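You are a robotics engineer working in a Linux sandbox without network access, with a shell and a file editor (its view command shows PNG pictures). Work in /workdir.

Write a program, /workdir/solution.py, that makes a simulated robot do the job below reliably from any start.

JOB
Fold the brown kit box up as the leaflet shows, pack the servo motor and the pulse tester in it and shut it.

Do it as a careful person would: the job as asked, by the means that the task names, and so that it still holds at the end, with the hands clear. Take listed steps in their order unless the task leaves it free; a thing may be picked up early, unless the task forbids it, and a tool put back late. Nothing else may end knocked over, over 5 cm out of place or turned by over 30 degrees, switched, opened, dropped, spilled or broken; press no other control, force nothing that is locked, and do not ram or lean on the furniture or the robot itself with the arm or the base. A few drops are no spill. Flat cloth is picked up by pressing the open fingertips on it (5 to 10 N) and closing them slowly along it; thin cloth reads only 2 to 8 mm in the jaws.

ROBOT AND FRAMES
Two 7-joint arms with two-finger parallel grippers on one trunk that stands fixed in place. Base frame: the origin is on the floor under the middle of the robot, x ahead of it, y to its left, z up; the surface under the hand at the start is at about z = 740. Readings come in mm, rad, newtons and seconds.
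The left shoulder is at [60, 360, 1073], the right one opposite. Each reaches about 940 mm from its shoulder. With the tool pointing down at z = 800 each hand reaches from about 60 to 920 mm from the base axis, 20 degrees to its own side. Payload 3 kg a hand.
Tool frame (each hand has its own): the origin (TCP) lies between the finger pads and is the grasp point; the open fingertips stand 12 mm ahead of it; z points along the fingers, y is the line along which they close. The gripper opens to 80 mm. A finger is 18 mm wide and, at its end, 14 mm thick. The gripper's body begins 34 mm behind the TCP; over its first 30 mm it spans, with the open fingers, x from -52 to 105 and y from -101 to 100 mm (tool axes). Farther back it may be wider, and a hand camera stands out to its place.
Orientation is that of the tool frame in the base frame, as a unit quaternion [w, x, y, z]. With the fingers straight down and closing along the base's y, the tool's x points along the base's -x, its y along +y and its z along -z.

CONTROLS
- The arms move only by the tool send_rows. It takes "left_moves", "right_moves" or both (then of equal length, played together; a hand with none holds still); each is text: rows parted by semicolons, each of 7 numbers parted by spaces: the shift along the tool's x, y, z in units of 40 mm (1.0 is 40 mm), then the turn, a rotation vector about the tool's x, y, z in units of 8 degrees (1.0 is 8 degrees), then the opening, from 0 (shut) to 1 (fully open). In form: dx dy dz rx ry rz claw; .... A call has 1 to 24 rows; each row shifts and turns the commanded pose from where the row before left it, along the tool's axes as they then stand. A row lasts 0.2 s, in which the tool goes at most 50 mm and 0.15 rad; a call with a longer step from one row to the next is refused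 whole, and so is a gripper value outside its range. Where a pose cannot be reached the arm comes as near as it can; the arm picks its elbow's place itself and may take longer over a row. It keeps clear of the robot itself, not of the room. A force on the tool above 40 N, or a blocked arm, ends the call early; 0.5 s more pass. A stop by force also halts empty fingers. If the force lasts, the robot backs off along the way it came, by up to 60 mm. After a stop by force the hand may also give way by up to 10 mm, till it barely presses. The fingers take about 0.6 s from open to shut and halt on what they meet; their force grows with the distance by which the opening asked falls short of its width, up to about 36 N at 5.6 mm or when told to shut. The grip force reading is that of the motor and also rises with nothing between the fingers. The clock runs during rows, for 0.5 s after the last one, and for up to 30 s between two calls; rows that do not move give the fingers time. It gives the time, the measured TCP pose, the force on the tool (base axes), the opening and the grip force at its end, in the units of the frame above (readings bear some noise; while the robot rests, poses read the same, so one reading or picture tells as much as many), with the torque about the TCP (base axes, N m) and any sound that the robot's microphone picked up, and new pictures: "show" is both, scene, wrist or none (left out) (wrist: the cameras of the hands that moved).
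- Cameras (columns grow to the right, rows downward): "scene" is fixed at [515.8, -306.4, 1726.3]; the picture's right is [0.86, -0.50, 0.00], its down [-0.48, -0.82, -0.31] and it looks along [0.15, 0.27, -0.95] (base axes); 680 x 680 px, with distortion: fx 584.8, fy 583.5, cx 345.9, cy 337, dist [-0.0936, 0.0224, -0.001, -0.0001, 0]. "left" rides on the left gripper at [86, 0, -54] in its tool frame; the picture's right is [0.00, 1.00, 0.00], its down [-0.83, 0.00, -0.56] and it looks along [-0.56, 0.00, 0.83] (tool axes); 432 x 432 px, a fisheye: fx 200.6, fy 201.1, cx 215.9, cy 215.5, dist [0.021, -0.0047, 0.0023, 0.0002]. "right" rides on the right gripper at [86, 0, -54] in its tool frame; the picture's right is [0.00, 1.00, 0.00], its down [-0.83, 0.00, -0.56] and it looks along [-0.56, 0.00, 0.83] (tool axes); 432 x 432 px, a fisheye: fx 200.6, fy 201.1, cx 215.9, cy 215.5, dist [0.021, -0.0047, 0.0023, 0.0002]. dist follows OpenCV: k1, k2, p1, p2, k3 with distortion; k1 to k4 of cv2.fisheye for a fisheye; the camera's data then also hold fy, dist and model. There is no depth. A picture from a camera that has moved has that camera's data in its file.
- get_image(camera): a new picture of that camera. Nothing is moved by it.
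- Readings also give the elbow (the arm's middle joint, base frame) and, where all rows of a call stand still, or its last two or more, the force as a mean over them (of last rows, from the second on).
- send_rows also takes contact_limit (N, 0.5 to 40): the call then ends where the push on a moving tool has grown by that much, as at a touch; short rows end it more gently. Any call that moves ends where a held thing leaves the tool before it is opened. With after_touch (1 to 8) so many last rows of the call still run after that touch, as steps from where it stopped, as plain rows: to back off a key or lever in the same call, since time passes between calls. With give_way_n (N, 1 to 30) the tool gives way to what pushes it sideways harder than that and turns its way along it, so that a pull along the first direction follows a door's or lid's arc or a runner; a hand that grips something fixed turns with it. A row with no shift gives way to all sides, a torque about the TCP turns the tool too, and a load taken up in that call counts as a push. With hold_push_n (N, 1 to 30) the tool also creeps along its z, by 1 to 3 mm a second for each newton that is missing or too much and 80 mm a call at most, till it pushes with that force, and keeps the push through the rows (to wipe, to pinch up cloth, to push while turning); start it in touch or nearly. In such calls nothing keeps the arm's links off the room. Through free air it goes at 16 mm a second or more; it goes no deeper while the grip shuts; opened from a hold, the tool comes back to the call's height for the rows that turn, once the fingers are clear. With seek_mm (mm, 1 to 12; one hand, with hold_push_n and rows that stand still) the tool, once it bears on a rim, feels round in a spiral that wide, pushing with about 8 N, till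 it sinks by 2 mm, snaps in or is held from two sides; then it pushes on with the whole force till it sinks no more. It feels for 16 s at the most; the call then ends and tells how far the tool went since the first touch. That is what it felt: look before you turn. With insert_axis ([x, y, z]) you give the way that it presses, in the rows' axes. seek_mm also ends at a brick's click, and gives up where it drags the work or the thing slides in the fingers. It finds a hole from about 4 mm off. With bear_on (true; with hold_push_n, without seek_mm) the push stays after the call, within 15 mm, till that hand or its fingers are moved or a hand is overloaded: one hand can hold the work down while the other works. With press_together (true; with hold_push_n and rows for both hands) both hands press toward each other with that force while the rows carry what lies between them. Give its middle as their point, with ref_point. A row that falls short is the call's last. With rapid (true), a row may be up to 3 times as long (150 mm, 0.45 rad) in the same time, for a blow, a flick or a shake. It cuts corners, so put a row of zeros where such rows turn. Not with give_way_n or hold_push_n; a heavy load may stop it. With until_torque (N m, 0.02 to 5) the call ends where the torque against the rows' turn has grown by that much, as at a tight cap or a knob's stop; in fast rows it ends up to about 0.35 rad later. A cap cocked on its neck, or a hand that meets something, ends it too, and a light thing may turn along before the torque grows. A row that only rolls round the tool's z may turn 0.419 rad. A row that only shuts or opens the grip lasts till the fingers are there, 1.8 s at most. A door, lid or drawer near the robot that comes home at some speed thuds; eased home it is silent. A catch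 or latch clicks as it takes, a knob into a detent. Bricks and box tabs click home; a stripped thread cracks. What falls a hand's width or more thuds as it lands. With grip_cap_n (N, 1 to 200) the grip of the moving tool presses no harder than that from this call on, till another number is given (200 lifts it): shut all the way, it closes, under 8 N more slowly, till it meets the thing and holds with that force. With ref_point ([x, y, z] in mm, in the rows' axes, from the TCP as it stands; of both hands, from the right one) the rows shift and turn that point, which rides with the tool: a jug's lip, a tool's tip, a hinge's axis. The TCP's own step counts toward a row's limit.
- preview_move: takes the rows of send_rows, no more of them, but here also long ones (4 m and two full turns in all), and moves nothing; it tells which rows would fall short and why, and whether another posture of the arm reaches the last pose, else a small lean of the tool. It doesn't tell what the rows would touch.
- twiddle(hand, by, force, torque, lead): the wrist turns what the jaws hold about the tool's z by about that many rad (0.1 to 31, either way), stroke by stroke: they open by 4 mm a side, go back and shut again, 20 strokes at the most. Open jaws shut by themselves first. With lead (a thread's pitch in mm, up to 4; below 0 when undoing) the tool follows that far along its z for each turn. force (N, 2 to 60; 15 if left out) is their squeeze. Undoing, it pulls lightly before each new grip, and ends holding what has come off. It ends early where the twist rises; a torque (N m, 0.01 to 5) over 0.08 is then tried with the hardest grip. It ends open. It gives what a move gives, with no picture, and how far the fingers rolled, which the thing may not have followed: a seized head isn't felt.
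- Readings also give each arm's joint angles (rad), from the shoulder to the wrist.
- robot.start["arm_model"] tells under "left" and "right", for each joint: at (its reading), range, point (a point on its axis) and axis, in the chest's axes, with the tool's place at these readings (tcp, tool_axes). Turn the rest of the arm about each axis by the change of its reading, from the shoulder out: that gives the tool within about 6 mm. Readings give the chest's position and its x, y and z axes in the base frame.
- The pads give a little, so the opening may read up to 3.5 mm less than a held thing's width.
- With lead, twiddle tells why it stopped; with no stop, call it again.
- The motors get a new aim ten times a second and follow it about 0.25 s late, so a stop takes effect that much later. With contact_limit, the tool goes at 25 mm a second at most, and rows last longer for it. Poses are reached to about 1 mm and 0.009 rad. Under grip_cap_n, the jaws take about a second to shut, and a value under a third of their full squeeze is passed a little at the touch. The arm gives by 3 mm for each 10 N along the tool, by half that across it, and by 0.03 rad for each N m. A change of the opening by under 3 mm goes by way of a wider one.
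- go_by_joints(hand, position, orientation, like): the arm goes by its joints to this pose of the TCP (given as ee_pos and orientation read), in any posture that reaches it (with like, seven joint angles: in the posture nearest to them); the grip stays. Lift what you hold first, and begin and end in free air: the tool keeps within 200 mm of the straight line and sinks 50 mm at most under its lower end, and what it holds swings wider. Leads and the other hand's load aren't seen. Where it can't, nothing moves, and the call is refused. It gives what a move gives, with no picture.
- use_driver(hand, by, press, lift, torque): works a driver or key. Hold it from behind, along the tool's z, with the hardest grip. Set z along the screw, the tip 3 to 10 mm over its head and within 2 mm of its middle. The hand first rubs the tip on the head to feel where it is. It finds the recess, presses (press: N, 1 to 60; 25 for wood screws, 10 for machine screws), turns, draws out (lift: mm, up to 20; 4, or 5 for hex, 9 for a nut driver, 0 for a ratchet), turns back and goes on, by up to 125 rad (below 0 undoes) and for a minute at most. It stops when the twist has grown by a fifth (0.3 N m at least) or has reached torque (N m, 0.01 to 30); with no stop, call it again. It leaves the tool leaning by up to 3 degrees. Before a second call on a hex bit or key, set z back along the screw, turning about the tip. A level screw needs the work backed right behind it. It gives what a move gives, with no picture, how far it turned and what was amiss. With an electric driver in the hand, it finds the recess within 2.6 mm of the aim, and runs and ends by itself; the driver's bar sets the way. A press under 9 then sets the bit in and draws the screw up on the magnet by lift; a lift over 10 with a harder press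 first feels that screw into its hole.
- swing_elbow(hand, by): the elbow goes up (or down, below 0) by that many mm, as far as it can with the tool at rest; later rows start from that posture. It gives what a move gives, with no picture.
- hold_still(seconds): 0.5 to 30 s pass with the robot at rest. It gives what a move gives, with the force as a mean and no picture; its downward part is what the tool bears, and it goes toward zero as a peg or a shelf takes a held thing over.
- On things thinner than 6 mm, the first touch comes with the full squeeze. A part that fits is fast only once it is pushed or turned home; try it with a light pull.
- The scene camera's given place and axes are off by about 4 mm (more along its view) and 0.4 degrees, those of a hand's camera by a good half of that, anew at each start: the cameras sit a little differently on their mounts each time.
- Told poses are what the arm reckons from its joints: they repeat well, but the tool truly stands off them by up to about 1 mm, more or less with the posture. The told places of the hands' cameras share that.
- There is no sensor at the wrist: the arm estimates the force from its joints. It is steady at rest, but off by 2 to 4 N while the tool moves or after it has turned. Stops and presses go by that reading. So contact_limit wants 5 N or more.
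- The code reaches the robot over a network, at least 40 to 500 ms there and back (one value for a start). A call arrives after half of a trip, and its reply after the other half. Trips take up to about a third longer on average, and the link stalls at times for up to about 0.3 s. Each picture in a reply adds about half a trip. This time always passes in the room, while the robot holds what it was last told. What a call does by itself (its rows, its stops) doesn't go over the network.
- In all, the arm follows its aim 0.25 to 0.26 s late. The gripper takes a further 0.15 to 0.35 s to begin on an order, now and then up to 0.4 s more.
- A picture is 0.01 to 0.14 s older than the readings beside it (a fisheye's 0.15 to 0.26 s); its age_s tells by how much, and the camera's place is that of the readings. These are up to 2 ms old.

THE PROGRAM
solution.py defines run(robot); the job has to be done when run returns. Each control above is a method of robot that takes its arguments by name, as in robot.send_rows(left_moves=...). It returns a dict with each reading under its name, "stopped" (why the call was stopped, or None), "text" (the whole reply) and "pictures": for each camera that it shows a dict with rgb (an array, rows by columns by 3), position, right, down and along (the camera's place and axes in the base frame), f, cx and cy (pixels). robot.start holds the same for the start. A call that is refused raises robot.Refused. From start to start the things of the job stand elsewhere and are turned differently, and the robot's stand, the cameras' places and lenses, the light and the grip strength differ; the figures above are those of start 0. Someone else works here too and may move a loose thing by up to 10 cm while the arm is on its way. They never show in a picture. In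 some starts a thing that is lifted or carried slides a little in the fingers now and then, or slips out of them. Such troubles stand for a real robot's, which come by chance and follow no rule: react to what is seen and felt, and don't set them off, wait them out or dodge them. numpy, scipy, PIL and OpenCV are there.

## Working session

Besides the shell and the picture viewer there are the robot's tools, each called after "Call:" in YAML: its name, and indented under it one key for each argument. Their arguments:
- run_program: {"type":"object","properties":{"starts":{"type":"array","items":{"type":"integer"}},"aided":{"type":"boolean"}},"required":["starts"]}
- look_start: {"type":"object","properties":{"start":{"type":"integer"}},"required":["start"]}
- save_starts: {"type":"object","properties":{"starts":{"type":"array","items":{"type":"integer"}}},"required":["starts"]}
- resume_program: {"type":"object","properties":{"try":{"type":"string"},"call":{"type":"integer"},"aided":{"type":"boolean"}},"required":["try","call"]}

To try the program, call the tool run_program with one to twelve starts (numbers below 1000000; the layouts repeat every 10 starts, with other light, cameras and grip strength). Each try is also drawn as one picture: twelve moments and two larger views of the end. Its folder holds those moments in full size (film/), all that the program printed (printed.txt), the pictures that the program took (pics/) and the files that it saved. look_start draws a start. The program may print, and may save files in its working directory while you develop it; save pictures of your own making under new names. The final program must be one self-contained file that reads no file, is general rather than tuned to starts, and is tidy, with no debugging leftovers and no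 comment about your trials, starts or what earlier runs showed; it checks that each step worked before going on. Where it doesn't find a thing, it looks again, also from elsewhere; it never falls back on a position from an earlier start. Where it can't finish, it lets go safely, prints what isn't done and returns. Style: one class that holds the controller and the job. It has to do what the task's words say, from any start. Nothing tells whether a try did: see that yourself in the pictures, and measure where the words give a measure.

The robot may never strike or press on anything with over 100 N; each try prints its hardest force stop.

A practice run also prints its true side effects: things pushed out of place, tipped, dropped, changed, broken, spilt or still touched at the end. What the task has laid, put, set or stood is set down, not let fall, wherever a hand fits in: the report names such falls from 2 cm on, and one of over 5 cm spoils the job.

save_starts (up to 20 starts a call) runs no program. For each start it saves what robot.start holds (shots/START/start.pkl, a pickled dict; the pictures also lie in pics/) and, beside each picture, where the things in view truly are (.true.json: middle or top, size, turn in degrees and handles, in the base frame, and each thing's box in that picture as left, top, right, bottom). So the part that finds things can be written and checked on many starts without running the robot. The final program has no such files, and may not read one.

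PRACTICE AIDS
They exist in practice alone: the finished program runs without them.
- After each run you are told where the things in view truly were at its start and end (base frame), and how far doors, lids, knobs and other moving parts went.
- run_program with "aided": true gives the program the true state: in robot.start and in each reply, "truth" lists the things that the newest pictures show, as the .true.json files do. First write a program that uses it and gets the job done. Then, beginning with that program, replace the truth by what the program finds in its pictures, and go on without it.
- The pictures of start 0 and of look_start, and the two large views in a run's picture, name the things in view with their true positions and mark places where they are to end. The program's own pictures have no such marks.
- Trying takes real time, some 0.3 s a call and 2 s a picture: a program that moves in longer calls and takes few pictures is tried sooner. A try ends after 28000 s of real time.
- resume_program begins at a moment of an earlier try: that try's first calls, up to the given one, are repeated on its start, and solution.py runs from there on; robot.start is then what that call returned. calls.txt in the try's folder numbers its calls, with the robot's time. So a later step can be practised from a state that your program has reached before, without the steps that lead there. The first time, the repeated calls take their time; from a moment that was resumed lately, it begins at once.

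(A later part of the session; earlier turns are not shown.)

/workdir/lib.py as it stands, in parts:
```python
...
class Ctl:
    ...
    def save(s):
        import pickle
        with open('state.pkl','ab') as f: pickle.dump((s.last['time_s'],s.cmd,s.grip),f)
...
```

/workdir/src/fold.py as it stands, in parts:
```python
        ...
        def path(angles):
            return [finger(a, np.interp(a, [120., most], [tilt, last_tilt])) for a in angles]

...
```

Call:
run_program:
  starts: [100,101,102,103,104,105,106,107,108,109]

```text
start 100: the program ran to its end; ended at 827 s after 313 calls; force stops 0; side effects: none; picture: runs/059_start100/film.png
truly, at the start (base frame, mm): brown kit box middle [680.0, -113.0, 741.0], turned 177.0 degrees; servo motor middle [675.0, 140.0, 750.0], turned 103.0 degrees; brown kit box inside top [680.0, -115.0, 743.0], turned 177.0 degrees; pulse tester middle [881.0, 118.0, 750.0], turned -160.0 degrees; brown kit box right back ear middle [569.0, -218.0, 741.0], turned to 0.0 degrees (shut 90.0, open 0.0); brown kit box back wall middle [675.0, -224.0, 741.0], turned to -0.0 degrees (shut 90.0, open 0.0); clogged carbon filter middle [660.0, 310.0, 754.0], turned -99.0 degrees; brown kit box right side middle [574.0, -108.0, 741.0], turned to 0.0 degrees (shut 90.0, open 0.0); brown kit box right lid wing middle [574.0, -328.0, 741.0], turned to 0.0 degrees (shut 90.0, open 0.0); brown kit box lid middle [670.0, -329.0, 741.0], turned to 0.0 degrees (shut 90.0, open 0.0); brown kit box left back ear middle [780.0, -228.0, 741.0], turned to 0.0 degrees (shut 90.0, open 0.0); brown kit box left lid wing middle [765.0, -336.0, 741.0], turned to 0.0 degrees (shut 90.0, open 0.0); white knob nut middle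 [800.0, 415.0, 823.0], turned -90.0 degrees; brown kit box left side middle [785.0, -118.0, 741.0], turned to 0.0 degrees (shut 90.0, open 0.0); brown kit box right front ear middle [579.0, 4.0, 741.0], turned to -0.0 degrees (shut 90.0, open 0.0); brown kit box front wall middle [685.0, -2.0, 741.0], turned to -0.0 degrees (shut 90.0, open 0.0)
truly, at the end (base frame, mm): brown kit box middle [645.0, -40.0, 741.0], turned 180.0 degrees; brown kit box inside top [645.0, -42.0, 743.0], turned 180.0 degrees; clogged carbon filter middle [660.0, 310.0, 754.0], turned -99.0 degrees; white knob nut middle [800.0, 415.0, 823.0], turned -90.0 degrees; absorber grille middle [800.0, 490.0, 822.0], turned -90.0 degrees; brown kit box back wall middle [645.0, -128.0, 766.0], turned to 87.5 degrees (shut 90.0, open 0.0); white knob nut middle [800.0, 565.0, 823.0], turned -90.0 degrees; smoke absorber middle [800.0, 490.0, 783.0], turned -90.0 degrees; brown kit box right lid wing middle [570.0, -44.0, 769.0], turned to 96.8 degrees (shut 90.0, open 0.0); brown kit box right side middle [564.0, -40.0, 766.0], turned to 90.8 degrees (shut 90.0, open 0.0); brown kit box lid middle [645.0, -47.0, 787.0], turned to 94.1 degrees (shut 90.0, open 0.0); brown kit box wall top middle [645.0, 43.0, 790.0], turned to 78.0 degrees (shut 90.0, open 0.0)
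truly, parts that move: brown kit box right back ear turns from 90 (shut) to 0 (open) degrees: 0 at the start, -28.1 to 162.9 on the way, 89.5 at the end; brown kit box back wall turns from 90 (shut) to 0 (open) degrees: -0 at the start, -1.9 to 90.5 on the way, 87.5 at the end; brown kit box right side turns from 90 (shut) to 0 (open) degrees: 0 at the start, 0 to 147.1 on the way, 90.8 at the end; brown kit box right lid wing turns from 90 (shut) to 0 (open) degrees: 0 at the start, 0 to 172 on the way, 96.8 at the end; brown kit box lid turns from 90 (shut) to 0 (open) degrees: 0 at the start, -1 to 94.1 on the way, 94.1 at the end; brown kit box left back ear turns from 90 (shut) to 0 (open) degrees: 0 at the start, -28.2 to 161 on the way, 89.4 at the end; brown kit box left lid wing turns from 90 (shut) to 0 (open) degrees: 0 at the start, 0 to 172 on the way, 95.8 at the end; brown kit box left side turns from 90 (shut) to 0 (open) degrees: 0 at the start, 0 to 147 on the way, 89.4 at the end
The box is folded, packed and shut.

start 101: the program ran to its end; ended at 693 s after 309 calls; force stops 0; side effects: none; picture: runs/059_start101/film.png
truly, at the start (base frame, mm): brown kit box middle [742.0, -58.0, 741.0], turned -178.0 degrees; servo motor middle [632.0, 201.0, 750.0], turned 151.0 degrees; brown kit box inside top [742.0, -59.0, 743.0], turned -178.0 degrees; pulse tester middle [740.0, 195.0, 750.0], turned -61.0 degrees; clogged carbon filter middle [660.0, 360.0, 754.0], turned -99.0 degrees; brown kit box right back ear middle [641.0, -172.0, 741.0], turned to 0.0 degrees (shut 90.0, open 0.0); brown kit box right lid wing middle [655.0, -281.0, 741.0], turned to 0.0 degrees (shut 90.0, open 0.0); white knob nut middle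 [800.0, 465.0, 823.0], turned -90.0 degrees; brown kit box back wall middle [746.0, -168.0, 741.0], turned to -0.0 degrees (shut 90.0, open 0.0); brown kit box right side middle [636.0, -62.0, 741.0], turned to 0.0 degrees (shut 90.0, open 0.0); brown kit box lid middle [750.0, -274.0, 741.0], turned to 0.0 degrees (shut 90.0, open 0.0); absorber grille middle [800.0, 540.0, 822.0], turned -90.0 degrees; brown kit box inner wall middle [735.0, 107.0, 741.0], turned to 0.0 degrees (shut 90.0, open 0.0); brown kit box lid flap middle [754.0, -374.0, 741.0], turned to 0.0 degrees (shut 90.0, open 0.0); brown kit box wall top middle [736.0, 80.0, 741.0], turned to -0.0 degrees (shut 90.0, open 0.0); brown kit box right front ear middle [632.0, 51.0, 741.0], turned to -0.0 degrees (shut 90.0, open 0.0)
truly, at the end (base frame, mm): brown kit box middle [644.0, -36.0, 741.0], turned -179.0 degrees; brown kit box inside top [644.0, -38.0, 743.0], turned -179.0 degrees; clogged carbon filter middle [660.0, 360.0, 754.0], turned -99.0 degrees; white knob nut middle [800.0, 465.0, 823.0], turned -90.0 degrees; brown kit box back wall middle [646.0, -124.0, 766.0], turned to 87.5 degrees (shut 90.0, open 0.0); absorber grille middle [800.0, 540.0, 822.0], turned -90.0 degrees; smoke absorber middle [800.0, 540.0, 783.0], turned -90.0 degrees; white knob nut middle [800.0, 615.0, 823.0], turned -90.0 degrees; brown kit box right lid wing middle [569.0, -42.0, 769.0], turned to 95.5 degrees (shut 90.0, open 0.0); brown kit box right side middle [563.0, -38.0, 766.0], turned to 91.0 degrees (shut 90.0, open 0.0); brown kit box wall top middle [643.0, 47.0, 790.0], turned to 76.4 degrees (shut 90.0, open 0.0); brown kit box lid middle [644.0, -43.0, 787.0], turned to 94.1 degrees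 (shut 90.0, open 0.0)
truly, parts that move: brown kit box right back ear turns from 90 (shut) to 0 (open) degrees: 0 at the start, -28.5 to 165.5 on the way, 89.5 at the end; brown kit box right lid wing turns from 90 (shut) to 0 (open) degrees: 0 at the start, 0 to 172 on the way, 95.5 at the end; brown kit box back wall turns from 90 (shut) to 0 (open) degrees: -0 at the start, -1.8 to 90.5 on the way, 87.5 at the end; brown kit box right side turns from 90 (shut) to 0 (open) degrees: 0 at the start, 0 to 147.3 on the way, 91 at the end; brown kit box lid turns from 90 (shut) to 0 (open) degrees: 0 at the start, -0.8 to 94.1 on the way, 94.1 at the end; brown kit box inner wall turns from 90 (shut) to 0 (open) degrees: 0 at the start, 0 to 121.8 on the way, 102.5 at the end; brown kit box lid flap turns from 90 (shut) to 0 (open) degrees: 0 at the start, 0 to 91.5 on the way, 85.6 at the end; brown kit box wall top turns from 90 (shut) to 0 (open) degrees: -0 at the start, -0.3 to 80.6 on the way, 76.4 at the end
The box is folded, packed and shut.

start 102: the program ran to its end; ended at 765 s after 319 calls; force stops 0; side effects: none; picture: runs/059_start102/film.png
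truly, at the start (base frame, mm): brown kit box middle [663.0, -180.0, 741.0], turned 175.0 degrees; servo motor middle [893.0, -98.0, 750.0], turned 45.0 degrees; brown kit box inside top [662.0, -182.0, 743.0], turned 175.0 degrees; pulse tester middle [853.0, 9.0, 750.0], turned 151.0 degrees; brown kit box right back ear middle [547.0, -280.0, 741.0], turned to 0.0 degrees (shut 90.0, open 0.0); clogged carbon filter middle [660.0, 160.0, 754.0], turned -99.0 degrees; brown kit box right lid wing middle [547.0, -390.0, 741.0], turned to 0.0 degrees (shut 90.0, open 0.0); white knob nut middle [800.0, 265.0, 823.0], turned -90.0 degrees; brown kit box right side middle [557.0, -170.0, 741.0], turned to -0.0 degrees (shut 90.0, open 0.0); brown kit box back wall middle [652.0, -291.0, 741.0], turned to -0.0 degrees (shut 90.0, open 0.0); brown kit box inner wall middle [678.0, -16.0, 741.0], turned to 0.0 degrees (shut 90.0, open 0.0); brown kit box lid middle [642.0, -396.0, 741.0], turned to 0.0 degrees (shut 90.0, open 0.0); absorber grille middle [800.0, 340.0, 822.0], turned -90.0 degrees; brown kit box wall top middle [675.0, -43.0, 741.0], turned to -0.0 degrees (shut 90.0, open 0.0); brown kit box right front ear middle [568.0, -59.0, 741.0], turned to -0.0 degrees (shut 90.0, open 0.0); brown kit box front wall middle [673.0, -70.0, 741.0], turned to -0.0 degrees (shut 90.0, open 0.0)
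truly, at the end (base frame, mm): brown kit box middle [647.0, -38.0, 741.0], turned 180.0 degrees; brown kit box inside top [647.0, -40.0, 743.0], turned 180.0 degrees; absorber grille middle [800.0, 340.0, 822.0], turned -90.0 degrees; white knob nut middle [800.0, 265.0, 823.0], turned -90.0 degrees; clogged carbon filter middle [660.0, 160.0, 754.0], turned -99.0 degrees; brown kit box back wall middle [646.0, -126.0, 766.0], turned to 87.4 degrees (shut 90.0, open 0.0); smoke absorber middle [800.0, 340.0, 783.0], turned -90.0 degrees; brown kit box right lid wing middle [571.0, -42.0, 771.0], turned to 95.5 degrees (shut 90.0, open 0.0); brown kit box right side middle [566.0, -38.0, 766.0], turned to 91.6 degrees (shut 90.0, open 0.0); brown kit box wall top middle [647.0, 45.0, 790.0], turned to 77.7 degrees (shut 90.0, open 0.0); brown kit box lid middle [647.0, -45.0, 789.0], turned to 92.7 degrees (shut 90.0, open 0.0)
truly, parts that move: brown kit box right back ear turns from 90 (shut) to 0 (open) degrees: 0 at the start, -28 to 167.4 on the way, 89.5 at the end; brown kit box right lid wing turns from 90 (shut) to 0 (open) degrees: 0 at the start, 0 to 172 on the way, 95.5 at the end; brown kit box right side turns from 90 (shut) to 0 (open) degrees: -0 at the start, -0 to 147.1 on the way, 91.6 at the end; brown kit box back wall turns from 90 (shut) to 0 (open) degrees: -0 at the start, -1.7 to 90.5 on the way, 87.4 at the end; brown kit box inner wall turns from 90 (shut) to 0 (open) degrees: 0 at the start, 0 to 121.7 on the way, 101.2 at the end; brown kit box lid turns from 90 (shut) to 0 (open) degrees: 0 at the start, -0.7 to 92.7 on the way, 92.7 at the end; brown kit box wall top turns from 90 (shut) to 0 (open) degrees: -0 at the start, -0.2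 to 80.5 on the way, 77.7 at the end; brown kit box right front ear turns from 90 (shut) to 0 (open) degrees: -0 at the start, -28 to 161.3 on the way, 89.6 at the end
The box is folded, packed and shut.

start 103: the program ran to its end; ended at 706 s after 305 calls; force stops 0; side effects: none; picture: runs/059_start103/film.png
truly, at the start (base frame, mm): brown kit box middle [671.0, 14.0, 741.0], turned -167.0 degrees; servo motor middle [756.0, 218.0, 750.0], turned -95.0 degrees; brown kit box inside top [671.0, 12.0, 743.0], turned -167.0 degrees; pulse tester middle [882.0, 136.0, 750.0], turned -103.0 degrees; brown kit box inner wall middle [635.0, 175.0, 741.0], turned to 0.0 degrees (shut 90.0, open 0.0); brown kit box right front ear middle [543.0, 100.0, 741.0], turned to -0.0 degrees (shut 90.0, open 0.0); clogged carbon filter middle [660.0, 410.0, 754.0], turned -99.0 degrees; brown kit box wall top middle [641.0, 148.0, 741.0], turned to -0.0 degrees (shut 90.0, open 0.0); brown kit box right lid wing middle [625.0, -221.0, 741.0], turned to 0.0 degrees (shut 90.0, open 0.0); brown kit box front wall middle [647.0, 122.0, 741.0], turned to -0.0 degrees (shut 90.0, open 0.0); brown kit box lid middle [718.0, -198.0, 741.0], turned to 0.0 degrees (shut 90.0, open 0.0); brown kit box lid flap middle [740.0, -296.0, 741.0], turned to 0.0 degrees (shut 90.0, open 0.0); brown kit box right back ear middle [592.0, -117.0, 741.0], turned to 0.0 degrees (shut 90.0, open 0.0); brown kit box back wall middle [695.0, -95.0, 741.0], turned to -0.0 degrees (shut 90.0, open 0.0); brown kit box left lid wing middle [812.0, -180.0, 741.0], turned to 0.0 degrees (shut 90.0, open 0.0); brown kit box left front ear middle [749.0, 146.0, 741.0], turned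 to -0.0 degrees (shut 90.0, open 0.0)
truly, at the end (base frame, mm): brown kit box middle [648.0, -38.0, 741.0], turned 180.0 degrees; brown kit box inside top [648.0, -40.0, 743.0], turned 180.0 degrees; clogged carbon filter middle [660.0, 410.0, 754.0], turned -99.0 degrees; brown kit box back wall middle [647.0, -126.0, 766.0], turned to 87.5 degrees (shut 90.0, open 0.0); brown kit box right lid wing middle [573.0, -42.0, 769.0], turned to 95.5 degrees (shut 90.0, open 0.0); brown kit box right side middle [567.0, -38.0, 766.0], turned to 90.7 degrees (shut 90.0, open 0.0); smoke absorber middle [800.0, 590.0, 783.0], turned -90.0 degrees; brown kit box wall top middle [648.0, 45.0, 790.0], turned to 76.3 degrees (shut 90.0, open 0.0); brown kit box lid middle [648.0, -45.0, 787.0], turned to 93.9 degrees (shut 90.0, open 0.0)
truly, parts that move: brown kit box inner wall turns from 90 (shut) to 0 (open) degrees: 0 at the start, 0 to 121.6 on the way, 102.6 at the end; brown kit box right front ear turns from 90 (shut) to 0 (open) degrees: -0 at the start, -27.9 to 158.4 on the way, 89.6 at the end; brown kit box wall top turns from 90 (shut) to 0 (open) degrees: -0 at the start, -0.2 to 80.8 on the way, 76.3 at the end; brown kit box right lid wing turns from 90 (shut) to 0 (open) degrees: 0 at the start, 0 to 172 on the way, 95.5 at the end; brown kit box front wall turns from 90 (shut) to 0 (open) degrees: -0 at the start, -0 to 93.5 on the way, 89.6 at the end; brown kit box lid turns from 90 (shut) to 0 (open) degrees: 0 at the start, -0.7 to 93.9 on the way, 93.9 at the end; brown kit box lid flap turns from 90 (shut) to 0 (open) degrees: 0 at the start, 0 to 91.3 on the way, 85.8 at the end; brown kit box right back ear turns from 90 (shut) to 0 (open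) degrees: 0 at the start, -27.9 to 166.6 on the way, 89.5 at the end
The box is folded, packed and shut.

start 104: the program ran to its end; ended at 755 s after 335 calls; force stops 0; side effects: none; picture: runs/059_start104/film.png
truly, at the start (base frame, mm): brown kit box middle [750.0, -248.0, 741.0], turned -177.0 degrees; servo motor middle [620.0, 98.0, 750.0], turned -50.0 degrees; brown kit box inside top [750.0, -250.0, 743.0], turned -177.0 degrees; pulse tester middle [769.0, 0.0, 750.0], turned -99.0 degrees; brown kit box right back ear middle [651.0, -364.0, 741.0], turned to 0.0 degrees (shut 90.0, open 0.0); clogged carbon filter middle [660.0, 260.0, 754.0], turned -99.0 degrees; brown kit box right side middle [645.0, -254.0, 741.0], turned to 0.0 degrees (shut 90.0, open 0.0); brown kit box right lid wing middle [667.0, -473.0, 741.0], turned to 0.0 degrees (shut 90.0, open 0.0); brown kit box back wall middle [756.0, -359.0, 741.0], turned to -0.0 degrees (shut 90.0, open 0.0); brown kit box right front ear middle [639.0, -142.0, 741.0], turned to -0.0 degrees (shut 90.0, open 0.0); brown kit box lid middle [762.0, -464.0, 741.0], turned to 0.0 degrees (shut 90.0, open 0.0); brown kit box front wall middle [744.0, -138.0, 741.0], turned to -0.0 degrees (shut 90.0, open 0.0); white knob nut middle [800.0, 365.0, 823.0], turned -90.0 degrees; brown kit box left back ear middle [862.0, -352.0, 741.0], turned to 0.0 degrees (shut 90.0, open 0.0); brown kit box lid flap middle [768.0, -565.0, 741.0], turned to 0.0 degrees (shut 90.0, open 0.0); brown kit box wall top middle [743.0, -110.0, 741.0], turned to -0.0 degrees (shut 90.0, open 0.0)
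truly, at the end (base frame, mm): brown kit box middle [646.0, -36.0, 741.0], turned -180.0 degrees; clogged carbon filter middle [660.0, 260.0, 754.0], turned -99.0 degrees; white knob nut middle [800.0, 365.0, 823.0], turned -90.0 degrees; absorber grille middle [800.0, 440.0, 822.0], turned -90.0 degrees; white knob nut middle [800.0, 515.0, 823.0], turned -90.0 degrees; brown kit box back wall middle [647.0, -124.0, 766.0], turned to 87.5 degrees (shut 90.0, open 0.0); smoke absorber middle [800.0, 440.0, 783.0], turned -90.0 degrees; brown kit box right lid wing middle [571.0, -40.0, 769.0], turned to 95.2 degrees (shut 90.0, open 0.0); brown kit box right side middle [565.0, -36.0, 766.0], turned to 90.8 degrees (shut 90.0, open 0.0); brown kit box wall top middle [646.0, 48.0, 790.0], turned to 76.4 degrees (shut 90.0, open 0.0)
truly, parts that move: brown kit box right back ear turns from 90 (shut) to 0 (open) degrees: 0 at the start, -32.5 to 164.4 on the way, 89.5 at the end; brown kit box right side turns from 90 (shut) to 0 (open) degrees: 0 at the start, 0 to 148.3 on the way, 90.8 at the end; brown kit box right lid wing turns from 90 (shut) to 0 (open) degrees: 0 at the start, 0 to 172 on the way, 95.2 at the end; brown kit box back wall turns from 90 (shut) to 0 (open) degrees: -0 at the start, -1.8 to 90.5 on the way, 87.5 at the end; brown kit box right front ear turns from 90 (shut) to 0 (open) degrees: -0 at the start, -32.5 to 157.2 on the way, 89.6 at the end; brown kit box lid turns from 90 (shut) to 0 (open) degrees: 0 at the start, -0.9 to 93.8 on the way, 93.8 at the end; brown kit box front wall turns from 90 (shut) to 0 (open) degrees: -0 at the start, -0 to 93.1 on the way, 89.6 at the end; brown kit box left back ear turns from 90 (shut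) to 0 (open) degrees: 0 at the start, -27.9 to 166.9 on the way, 89.7 at the end
The box is folded, packed and shut.

start 105: the program ran to its end; ended at 724 s after 322 calls; force stops 0; side effects: none; picture: runs/059_start105/film.png
truly, at the start (base frame, mm): brown kit box middle [709.0, -165.0, 741.0], turned -174.0 degrees; servo motor middle [801.0, 134.0, 750.0], turned 85.0 degrees; brown kit box inside top [709.0, -167.0, 743.0], turned -174.0 degrees; pulse tester middle [710.0, 130.0, 750.0], turned -145.0 degrees; brown kit box right back ear middle [615.0, -285.0, 741.0], turned to 0.0 degrees (shut 90.0, open 0.0); brown kit box right side middle [604.0, -176.0, 741.0], turned to 0.0 degrees (shut 90.0, open 0.0); brown kit box back wall middle [720.0, -276.0, 741.0], turned to -0.0 degrees (shut 90.0, open 0.0); brown kit box right lid wing middle [636.0, -393.0, 741.0], turned to 0.0 degrees (shut 90.0, open 0.0); brown kit box right front ear middle [593.0, -64.0, 741.0], turned to -0.0 degrees (shut 90.0, open 0.0); clogged carbon filter middle [710.0, 310.0, 754.0], turned -99.0 degrees; brown kit box lid middle [730.0, -381.0, 741.0], turned to 0.0 degrees (shut 90.0, open 0.0); brown kit box front wall middle [698.0, -55.0, 741.0], turned to -0.0 degrees (shut 90.0, open 0.0); brown kit box inner wall middle [693.0, -1.0, 741.0], turned to 0.0 degrees (shut 90.0, open 0.0); brown kit box wall top middle [695.0, -28.0, 741.0], turned to -0.0 degrees (shut 90.0, open 0.0); brown kit box left back ear middle [825.0, -265.0, 741.0], turned to 0.0 degrees (shut 90.0, open 0.0); brown kit box left side middle [814.0, -155.0, 741.0], turned to 0.0 degrees (shut 90.0, open 0.0)
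truly, at the end (base frame, mm): brown kit box middle [696.0, 14.0, 741.0], turned 180.0 degrees; brown kit box inside top [696.0, 12.0, 743.0], turned 180.0 degrees; clogged carbon filter middle [710.0, 310.0, 754.0], turned -99.0 degrees; absorber grille middle [850.0, 490.0, 822.0], turned -90.0 degrees; brown kit box wall top middle [696.0, 97.0, 790.0], turned to 77.6 degrees (shut 90.0, open 0.0); brown kit box front wall middle [696.0, 100.0, 766.0], turned to 89.6 degrees (shut 90.0, open 0.0); brown kit box inner wall middle [696.0, 93.0, 767.0], turned to 101.3 degrees (shut 90.0, open 0.0); brown kit box lid flap middle [696.0, 89.0, 767.0], turned to 86.1 degrees (shut 90.0, open 0.0)
truly, parts that move: brown kit box right back ear turns from 90 (shut) to 0 (open) degrees: 0 at the start, -30.5 to 164.6 on the way, 89.5 at the end; brown kit box right side turns from 90 (shut) to 0 (open) degrees: 0 at the start, 0 to 147.8 on the way, 90.7 at the end; brown kit box back wall turns from 90 (shut) to 0 (open) degrees: -0 at the start, -1.9 to 90.5 on the way, 87.5 at the end; brown kit box right lid wing turns from 90 (shut) to 0 (open) degrees: 0 at the start, 0 to 172 on the way, 95.4 at the end; brown kit box right front ear turns from 90 (shut) to 0 (open) degrees: -0 at the start, -30.6 to 156.5 on the way, 89.6 at the end; brown kit box lid turns from 90 (shut) to 0 (open) degrees: 0 at the start, -0.9 to 93.7 on the way, 93.7 at the end; brown kit box front wall turns from 90 (shut) to 0 (open) degrees: -0 at the start, -0 to 93.2 on the way, 89.6 at the end; brown kit box inner wall turns from 90 (shut) to 0 (open) degrees: 0 at the start, 0 to 122.1 on the way, 101.3 at the end
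The box is folded, packed and shut.

start 106: the program ran to its end; ended at 819 s after 332 calls; force stops 0; side effects: none; picture: runs/059_start106/film.png
truly, at the start (base frame, mm): brown kit box middle [738.0, -176.0, 741.0], turned 173.0 degrees; servo motor middle [603.0, 4.0, 750.0], turned -48.0 degrees; brown kit box inside top [738.0, -177.0, 743.0], turned 173.0 degrees; pulse tester middle [651.0, 122.0, 750.0], turned 85.0 degrees; brown kit box right back ear middle [620.0, -271.0, 741.0], turned to 0.0 degrees (shut 90.0, open 0.0); brown kit box right lid wing middle [615.0, -381.0, 741.0], turned to 0.0 degrees (shut 90.0, open 0.0); clogged carbon filter middle [660.0, 310.0, 754.0], turned -99.0 degrees; brown kit box right side middle [634.0, -162.0, 741.0], turned to 0.0 degrees (shut 90.0, open 0.0); brown kit box lid middle [711.0, -390.0, 741.0], turned to 0.0 degrees (shut 90.0, open 0.0); brown kit box back wall middle [724.0, -286.0, 741.0], turned to -0.0 degrees (shut 90.0, open 0.0); white knob nut middle [800.0, 415.0, 823.0], turned -90.0 degrees; brown kit box lid flap middle [698.0, -490.0, 741.0], turned to 0.0 degrees (shut 90.0, open 0.0); brown kit box left lid wing middle [805.0, -406.0, 741.0], turned to 0.0 degrees (shut 90.0, open 0.0); absorber grille middle [800.0, 490.0, 822.0], turned -90.0 degrees; brown kit box left back ear middle [829.0, -299.0, 741.0], turned to 0.0 degrees (shut 90.0, open 0.0); brown kit box right front ear middle [648.0, -51.0, 741.0], turned to -0.0 degrees (shut 90.0, open 0.0)
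truly, at the end (base frame, mm): brown kit box middle [646.0, -37.0, 741.0], turned -180.0 degrees; brown kit box inside top [646.0, -38.0, 743.0], turned -180.0 degrees; clogged carbon filter middle [660.0, 310.0, 754.0], turned -99.0 degrees; white knob nut middle [800.0, 415.0, 823.0], turned -90.0 degrees; absorber grille middle [800.0, 490.0, 822.0], turned -90.0 degrees; brown kit box back wall middle [646.0, -124.0, 766.0], turned to 87.5 degrees (shut 90.0, open 0.0); smoke absorber middle [800.0, 490.0, 783.0], turned -90.0 degrees; brown kit box right lid wing middle [571.0, -41.0, 768.0], turned to 96.0 degrees (shut 90.0, open 0.0); brown kit box right side middle [565.0, -37.0, 766.0], turned to 90.9 degrees (shut 90.0, open 0.0); brown kit box wall top middle [646.0, 47.0, 790.0], turned to 79.2 degrees (shut 90.0, open 0.0); brown kit box lid middle [646.0, -44.0, 787.0], turned to 94.2 degrees (shut 90.0, open 0.0)
truly, parts that move: brown kit box right back ear turns from 90 (shut) to 0 (open) degrees: 0 at the start, -27.9 to 162.6 on the way, 89.5 at the end; brown kit box right lid wing turns from 90 (shut) to 0 (open) degrees: 0 at the start, 0 to 172 on the way, 96 at the end; brown kit box right side turns from 90 (shut) to 0 (open) degrees: 0 at the start, 0 to 147 on the way, 90.9 at the end; brown kit box lid turns from 90 (shut) to 0 (open) degrees: 0 at the start, -0.8 to 94.2 on the way, 94.2 at the end; brown kit box back wall turns from 90 (shut) to 0 (open) degrees: -0 at the start, -1.8 to 90.5 on the way, 87.5 at the end; brown kit box lid flap turns from 90 (shut) to 0 (open) degrees: 0 at the start, -0.1 to 91.3 on the way, 85.6 at the end; brown kit box left lid wing turns from 90 (shut) to 0 (open) degrees: 0 at the start, 0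 to 172 on the way, 95.9 at the end; brown kit box left back ear turns from 90 (shut) to 0 (open) degrees: 0 at the start, -26.6 to 162.7 on the way, 89.7 at the end
The box is folded, packed and shut.

start 107: the program ran to its end; ended at 772 s after 314 calls; force stops 0; side effects: none; picture: runs/059_start107/film.png
truly, at the start (base frame, mm): brown kit box middle [712.0, 0.0, 741.0], turned -164.0 degrees; servo motor middle [734.0, 214.0, 750.0], turned 170.0 degrees; brown kit box inside top [712.0, -2.0, 743.0], turned -164.0 degrees; pulse tester middle [828.0, 304.0, 750.0], turned 115.0 degrees; clogged carbon filter middle [660.0, 410.0, 754.0], turned -99.0 degrees; brown kit box right back ear middle [641.0, -136.0, 741.0], turned to 0.0 degrees (shut 90.0, open 0.0); brown kit box right front ear middle [579.0, 78.0, 741.0], turned to -0.0 degrees (shut 90.0, open 0.0); brown kit box inner wall middle [666.0, 158.0, 741.0], turned to 0.0 degrees (shut 90.0, open 0.0); brown kit box right side middle [610.0, -30.0, 741.0], turned to -0.0 degrees (shut 90.0, open 0.0); brown kit box right lid wing middle [681.0, -238.0, 741.0], turned to 0.0 degrees (shut 90.0, open 0.0); brown kit box wall top middle [673.0, 132.0, 741.0], turned to 0.0 degrees (shut 90.0, open 0.0); brown kit box front wall middle [681.0, 106.0, 741.0], turned to -0.0 degrees (shut 90.0, open 0.0); brown kit box back wall middle [742.0, -107.0, 741.0], turned to -0.0 degrees (shut 90.0, open 0.0); brown kit box lid middle [772.0, -208.0, 741.0], turned to 0.0 degrees (shut 90.0, open 0.0); brown kit box left front ear middle [782.0, 137.0, 742.0], turned to 0.0 degrees (shut 90.0, open 0.0); white knob nut middle [800.0, 515.0, 823.0], turned -90.0 degrees
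truly, at the end (base frame, mm): brown kit box middle [647.0, -39.0, 741.0], turned 180.0 degrees; brown kit box inside top [647.0, -41.0, 743.0], turned 180.0 degrees; clogged carbon filter middle [660.0, 410.0, 754.0], turned -99.0 degrees; white knob nut middle [800.0, 515.0, 823.0], turned -90.0 degrees; brown kit box back wall middle [647.0, -127.0, 766.0], turned to 87.5 degrees (shut 90.0, open 0.0); absorber grille middle [800.0, 590.0, 822.0], turned -90.0 degrees; brown kit box right lid wing middle [572.0, -43.0, 768.0], turned to 95.9 degrees (shut 90.0, open 0.0); brown kit box right side middle [566.0, -38.0, 766.0], turned to 91.0 degrees (shut 90.0, open 0.0); smoke absorber middle [800.0, 590.0, 783.0], turned -90.0 degrees; brown kit box wall top middle [648.0, 44.0, 790.0], turned to 76.0 degrees (shut 90.0, open 0.0); brown kit box lid middle [647.0, -46.0, 787.0], turned to 94.3 degrees (shut 90.0, open 0.0)
truly, parts that move: brown kit box right back ear turns from 90 (shut) to 0 (open) degrees: 0 at the start, -28.5 to 166.1 on the way, 89.5 at the end; brown kit box right front ear turns from 90 (shut) to 0 (open) degrees: -0 at the start, -28.6 to 158 on the way, 89.6 at the end; brown kit box inner wall turns from 90 (shut) to 0 (open) degrees: 0 at the start, 0 to 121.6 on the way, 102.9 at the end; brown kit box right side turns from 90 (shut) to 0 (open) degrees: -0 at the start, -0 to 147.2 on the way, 91 at the end; brown kit box right lid wing turns from 90 (shut) to 0 (open) degrees: 0 at the start, 0 to 172 on the way, 95.9 at the end; brown kit box wall top turns from 90 (shut) to 0 (open) degrees: 0 at the start, -0.2 to 80.9 on the way, 76 at the end; brown kit box front wall turns from 90 (shut) to 0 (open) degrees: -0 at the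 start, -0 to 93.3 on the way, 89.6 at the end; brown kit box back wall turns from 90 (shut) to 0 (open) degrees: -0 at the start, -1.6 to 90.5 on the way, 87.5 at the end
The box is folded, packed and shut.

start 108: the program ran to its end; ended at 745 s after 345 calls; force stops 0; side effects: none; picture: runs/059_start108/film.png
truly, at the start (base frame, mm): brown kit box middle [666.0, -11.0, 741.0], turned -178.0 degrees; servo motor middle [846.0, 310.0, 750.0], turned 101.0 degrees; brown kit box inside top [666.0, -13.0, 743.0], turned -178.0 degrees; pulse tester middle [815.0, 200.0, 750.0], turned -75.0 degrees; clogged carbon filter middle [660.0, 410.0, 754.0], turned -99.0 degrees; brown kit box right back ear middle [565.0, -126.0, 741.0], turned to 0.0 degrees (shut 90.0, open 0.0); brown kit box back wall middle [671.0, -122.0, 741.0], turned to -0.0 degrees (shut 90.0, open 0.0); brown kit box right side middle [561.0, -16.0, 741.0], turned to 0.0 degrees (shut 90.0, open 0.0); brown kit box right front ear middle [556.0, 97.0, 741.0], turned to -0.0 degrees (shut 90.0, open 0.0); brown kit box right lid wing middle [579.0, -235.0, 741.0], turned to 0.0 degrees (shut 90.0, open 0.0); brown kit box inner wall middle [660.0, 154.0, 741.0], turned to 0.0 degrees (shut 90.0, open 0.0); brown kit box lid middle [675.0, -228.0, 741.0], turned to 0.0 degrees (shut 90.0, open 0.0); brown kit box wall top middle [661.0, 127.0, 741.0], turned to -0.0 degrees (shut 90.0, open 0.0); brown kit box left back ear middle [776.0, -117.0, 741.0], turned to 0.0 degrees (shut 90.0, open 0.0); brown kit box front wall middle [662.0, 99.0, 741.0], turned to -0.0 degrees (shut 90.0, open 0.0); brown kit box left side middle [772.0, -7.0, 741.0], turned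 to 0.0 degrees (shut 90.0, open 0.0)
truly, at the end (base frame, mm): brown kit box middle [646.0, -40.0, 741.0], turned 180.0 degrees; brown kit box inside top [646.0, -42.0, 743.0], turned 180.0 degrees; clogged carbon filter middle [660.0, 410.0, 754.0], turned -99.0 degrees; white knob nut middle [800.0, 515.0, 823.0], turned -90.0 degrees; brown kit box back wall middle [646.0, -128.0, 766.0], turned to 87.5 degrees (shut 90.0, open 0.0); absorber grille middle [800.0, 590.0, 822.0], turned -90.0 degrees; brown kit box right lid wing middle [571.0, -44.0, 770.0], turned to 95.7 degrees (shut 90.0, open 0.0); brown kit box right side middle [565.0, -40.0, 766.0], turned to 90.8 degrees (shut 90.0, open 0.0); smoke absorber middle [800.0, 590.0, 783.0], turned -90.0 degrees; brown kit box lid middle [646.0, -47.0, 788.0], turned to 93.2 degrees (shut 90.0, open 0.0); brown kit box wall top middle [647.0, 43.0, 790.0], turned to 76.3 degrees (shut 90.0, open 0.0)
truly, parts that move: brown kit box right back ear turns from 90 (shut) to 0 (open) degrees: 0 at the start, -27.9 to 163.6 on the way, 90.2 at the end; brown kit box back wall turns from 90 (shut) to 0 (open) degrees: -0 at the start, -1.9 to 90.5 on the way, 87.5 at the end; brown kit box right side turns from 90 (shut) to 0 (open) degrees: 0 at the start, 0 to 146.8 on the way, 90.8 at the end; brown kit box right front ear turns from 90 (shut) to 0 (open) degrees: -0 at the start, -27.9 to 157.5 on the way, 89.6 at the end; brown kit box right lid wing turns from 90 (shut) to 0 (open) degrees: 0 at the start, 0 to 172 on the way, 95.7 at the end; brown kit box inner wall turns from 90 (shut) to 0 (open) degrees: 0 at the start, 0 to 121.7 on the way, 102.6 at the end; brown kit box lid turns from 90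 (shut) to 0 (open) degrees: 0 at the start, -0.9 to 93.2 on the way, 93.2 at the end; brown kit box wall top turns from 90 (shut) to 0 (open) degrees: -0 at the start, -0.2 to 80.4 on the way, 76.3 at the end
The box is folded, packed and shut.

start 109: the program ran to its end; ended at 769 s after 324 calls; force stops 0; side effects: none; picture: runs/059_start109/film.png
truly, at the start (base frame, mm): brown kit box middle [713.0, -223.0, 741.0], turned -167.0 degrees; servo motor middle [676.0, 27.0, 750.0], turned -173.0 degrees; brown kit box inside top [714.0, -225.0, 743.0], turned -167.0 degrees; pulse tester middle [802.0, 64.0, 750.0], turned 172.0 degrees; brown kit box right back ear middle [636.0, -354.0, 741.0], turned to 0.0 degrees (shut 90.0, open 0.0); brown kit box right side middle [610.0, -247.0, 741.0], turned to 0.0 degrees (shut 90.0, open 0.0); brown kit box right lid wing middle [670.0, -458.0, 741.0], turned to 0.0 degrees (shut 90.0, open 0.0); clogged carbon filter middle [660.0, 260.0, 754.0], turned -99.0 degrees; brown kit box back wall middle [739.0, -331.0, 741.0], turned to -0.0 degrees (shut 90.0, open 0.0); brown kit box lid middle [762.0, -434.0, 741.0], turned to 0.0 degrees (shut 90.0, open 0.0); brown kit box right front ear middle [585.0, -137.0, 741.0], turned to -0.0 degrees (shut 90.0, open 0.0); white knob nut middle [800.0, 365.0, 823.0], turned -90.0 degrees; brown kit box inner wall middle [676.0, -62.0, 741.0], turned to 0.0 degrees (shut 90.0, open 0.0); brown kit box lid flap middle [785.0, -532.0, 741.0], turned to 0.0 degrees (shut 90.0, open 0.0); brown kit box front wall middle [688.0, -115.0, 741.0], turned to -0.0 degrees (shut 90.0, open 0.0); brown kit box wall top middle [682.0, -88.0, 741.0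], turned to -0.0 degrees (shut 90.0, open 0.0)
truly, at the end (base frame, mm): clogged carbon filter middle [660.0, 260.0, 754.0], turned -99.0 degrees; white knob nut middle [800.0, 365.0, 823.0], turned -90.0 degrees; absorber grille middle [800.0, 440.0, 822.0], turned -90.0 degrees; white knob nut middle [800.0, 515.0, 823.0], turned -90.0 degrees; smoke absorber middle [800.0, 440.0, 783.0], turned -90.0 degrees; brown kit box back wall middle [649.0, -126.0, 766.0], turned to 87.4 degrees (shut 90.0, open 0.0); brown kit box right side middle [568.0, -38.0, 766.0], turned to 90.4 degrees (shut 90.0, open 0.0); brown kit box wall top middle [649.0, 45.0, 790.0], turned to 77.3 degrees (shut 90.0, open 0.0)
truly, parts that move: brown kit box right back ear turns from 90 (shut) to 0 (open) degrees: 0 at the start, -28.1 to 166.3 on the way, 89.4 at the end; brown kit box right side turns from 90 (shut) to 0 (open) degrees: 0 at the start, 0 to 147.1 on the way, 90.4 at the end; brown kit box right lid wing turns from 90 (shut) to 0 (open) degrees: 0 at the start, 0 to 172 on the way, 95.8 at the end; brown kit box back wall turns from 90 (shut) to 0 (open) degrees: -0 at the start, -1.7 to 90.5 on the way, 87.4 at the end; brown kit box lid turns from 90 (shut) to 0 (open) degrees: 0 at the start, -0.8 to 93.1 on the way, 93.1 at the end; brown kit box right front ear turns from 90 (shut) to 0 (open) degrees: -0 at the start, -28.1 to 159.4 on the way, 89.6 at the end; brown kit box inner wall turns from 90 (shut) to 0 (open) degrees: 0 at the start, 0 to 122.2 on the way, 101.7 at the end; brown kit box lid flap turns from 90 (shut) to 0 (open) degrees: 0 at the start, 0 to 91.4 on the way, 86.5 at the end
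The box is folded, packed and shut.
```

```bash
cd /workdir; cmp solution.py kit.py && cmp solution.py runs/059_start100/solution.py && echo same; cp solution.py final_059.py; for d in runs/059*; do echo $d $(cat $d/printed.txt | tr '\n' '|'); done; ls runs/059_start100 runs/059_start100/film; ls runs/059_start100/pics | grep png | tail -14 | tr '\n' ' '
```

```text
same
runs/059_start100 The box is folded, packed and shut.|
runs/059_start101 The box is folded, packed and shut.|
runs/059_start102 The box is folded, packed and shut.|
runs/059_start103 The box is folded, packed and shut.|
runs/059_start104 The box is folded, packed and shut.|
runs/059_start105 The box is folded, packed and shut.|
runs/059_start106 The box is folded, packed and shut.|
runs/059_start107 The box is folded, packed and shut.|
runs/059_start108 The box is folded, packed and shut.|
runs/059_start109 The box is folded, packed and shut.|
runs/059_start100:
calls.txt
film
film.png
pics
printed.txt
solution.py

runs/059_start100/film:
00_0s.png
01_33s.png
02_69s.png
03_102s.png
04_149s.png
05_190s.png
06_275s.png
07_340s.png
08_471s.png
09_584s.png
10_761s.png
11_827s.png
291_right.png 294_left.png 305_left.png 305_right.png 308_left.png 310_left.png 321_left.png 333_left.png 333_right.png 336_left.png 353_left.png 353_right.png 361_left.png 361_right.png 
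```

View /workdir/runs/059_start109/film.png

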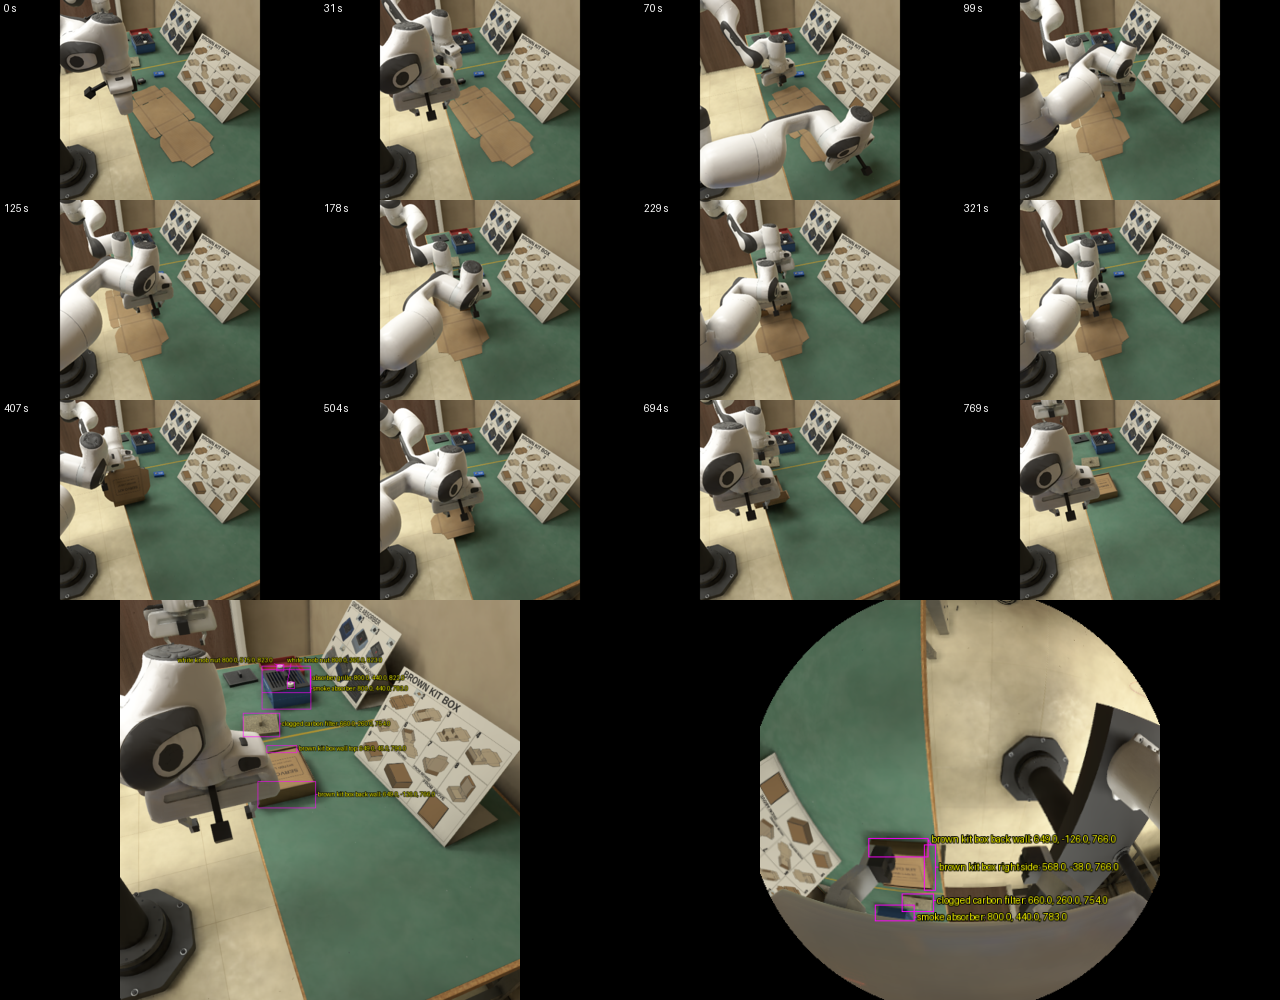

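```bash
cd /workdir && cmp solution.py final_059.py && echo same && ls -d runs/059* && for d in runs/059_start10*; do echo $d $(ls $d/pics/*.png | xargs -n1 basename | sort | tail -12 | tr '\n' ' '); done
```

```text
same
runs/059_start100
runs/059_start101
runs/059_start102
runs/059_start103
runs/059_start104
runs/059_start105
runs/059_start106
runs/059_start107
runs/059_start108
runs/059_start109
runs/059_start100 305_left.png 305_right.png 308_left.png 310_left.png 321_left.png 333_left.png 333_right.png 336_left.png 353_left.png 353_right.png 361_left.png 361_right.png
runs/059_start101 301_left.png 312_left.png 312_right.png 315_left.png 317_left.png 328_left.png 328_right.png 331_left.png 348_left.png 348_right.png 356_left.png 356_right.png
runs/059_start102 311_left.png 311_right.png 314_left.png 316_left.png 327_left.png 339_left.png 339_right.png 342_left.png 359_left.png 359_right.png 367_left.png 367_right.png
runs/059_start103 295_left.png 295_right.png 299_left.png 301_left.png 311_left.png 323_left.png 323_right.png 326_left.png 343_left.png 343_right.png 351_left.png 351_right.png
runs/059_start104 331_left.png 341_left.png 341_right.png 344_left.png 347_left.png 357_left.png 357_right.png 360_left.png 377_left.png 377_right.png 385_left.png 385_right.png
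runs/059_start105 323_left.png 325_left.png 336_left.png 336_right.png 339_left.png 341_left.png 341_right.png 345_left.png 362_left.png 362_right.png 369_left.png 369_right.png
runs/059_start106 327_left.png 338_left.png 338_right.png 341_left.png 343_left.png 354_left.png 354_right.png 357_left.png 374_left.png 374_right.png 382_left.png 382_right.png
runs/059_start107 307_left.png 318_left.png 318_right.png 321_left.png 324_left.png 334_left.png 334_right.png 337_left.png 355_left.png 355_right.png 362_left.png 362_right.png
runs/059_start108 339_left.png 339_right.png 342_left.png 344_left.png 355_left.png 365_left.png 365_right.png 368_left.png 385_left.png 385_right.png 393_left.png 393_right.png
runs/059_start109 317_left.png 317_right.png 320_left.png 322_left.png 333_left.png 343_left.png 343_right.png 347_left.png 364_left.png 364_right.png 371_left.png 371_right.png
```

```bash
cd /workdir && cat > /tmp/sheet.py <<'E'
import glob,os
from PIL import Image,ImageDraw
def sheet(idx,out):
    S=Image.new('RGB',(5*400,2*400))
    for k,d in enumerate(sorted(glob.glob('runs/059_start10*'))):
        f=sorted(glob.glob(d+'/pics/*.png'))[idx]
        im=Image.open(f).convert('RGB').resize((400,400))
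        ImageDraw.Draw(im).text((4,4),d[-3:]+' '+os.path.basename(f),fill=(255,255,0))
        S.paste(im,((k%5)*400,(k//5)*400))
    S.save(out)
sheet(-5,'v/s.png'); sheet(-2,'v/s2.png')
E
python3 /tmp/sheet.py; ls runs/059_start100 runs/059_start100/film
```

```text
runs/059_start100:
calls.txt
film
film.png
pics
printed.txt
solution.py

runs/059_start100/film:
00_0s.png
01_33s.png
02_69s.png
03_102s.png
04_149s.png
05_190s.png
06_275s.png
07_340s.png
08_471s.png
09_584s.png
10_761s.png
11_827s.png
```

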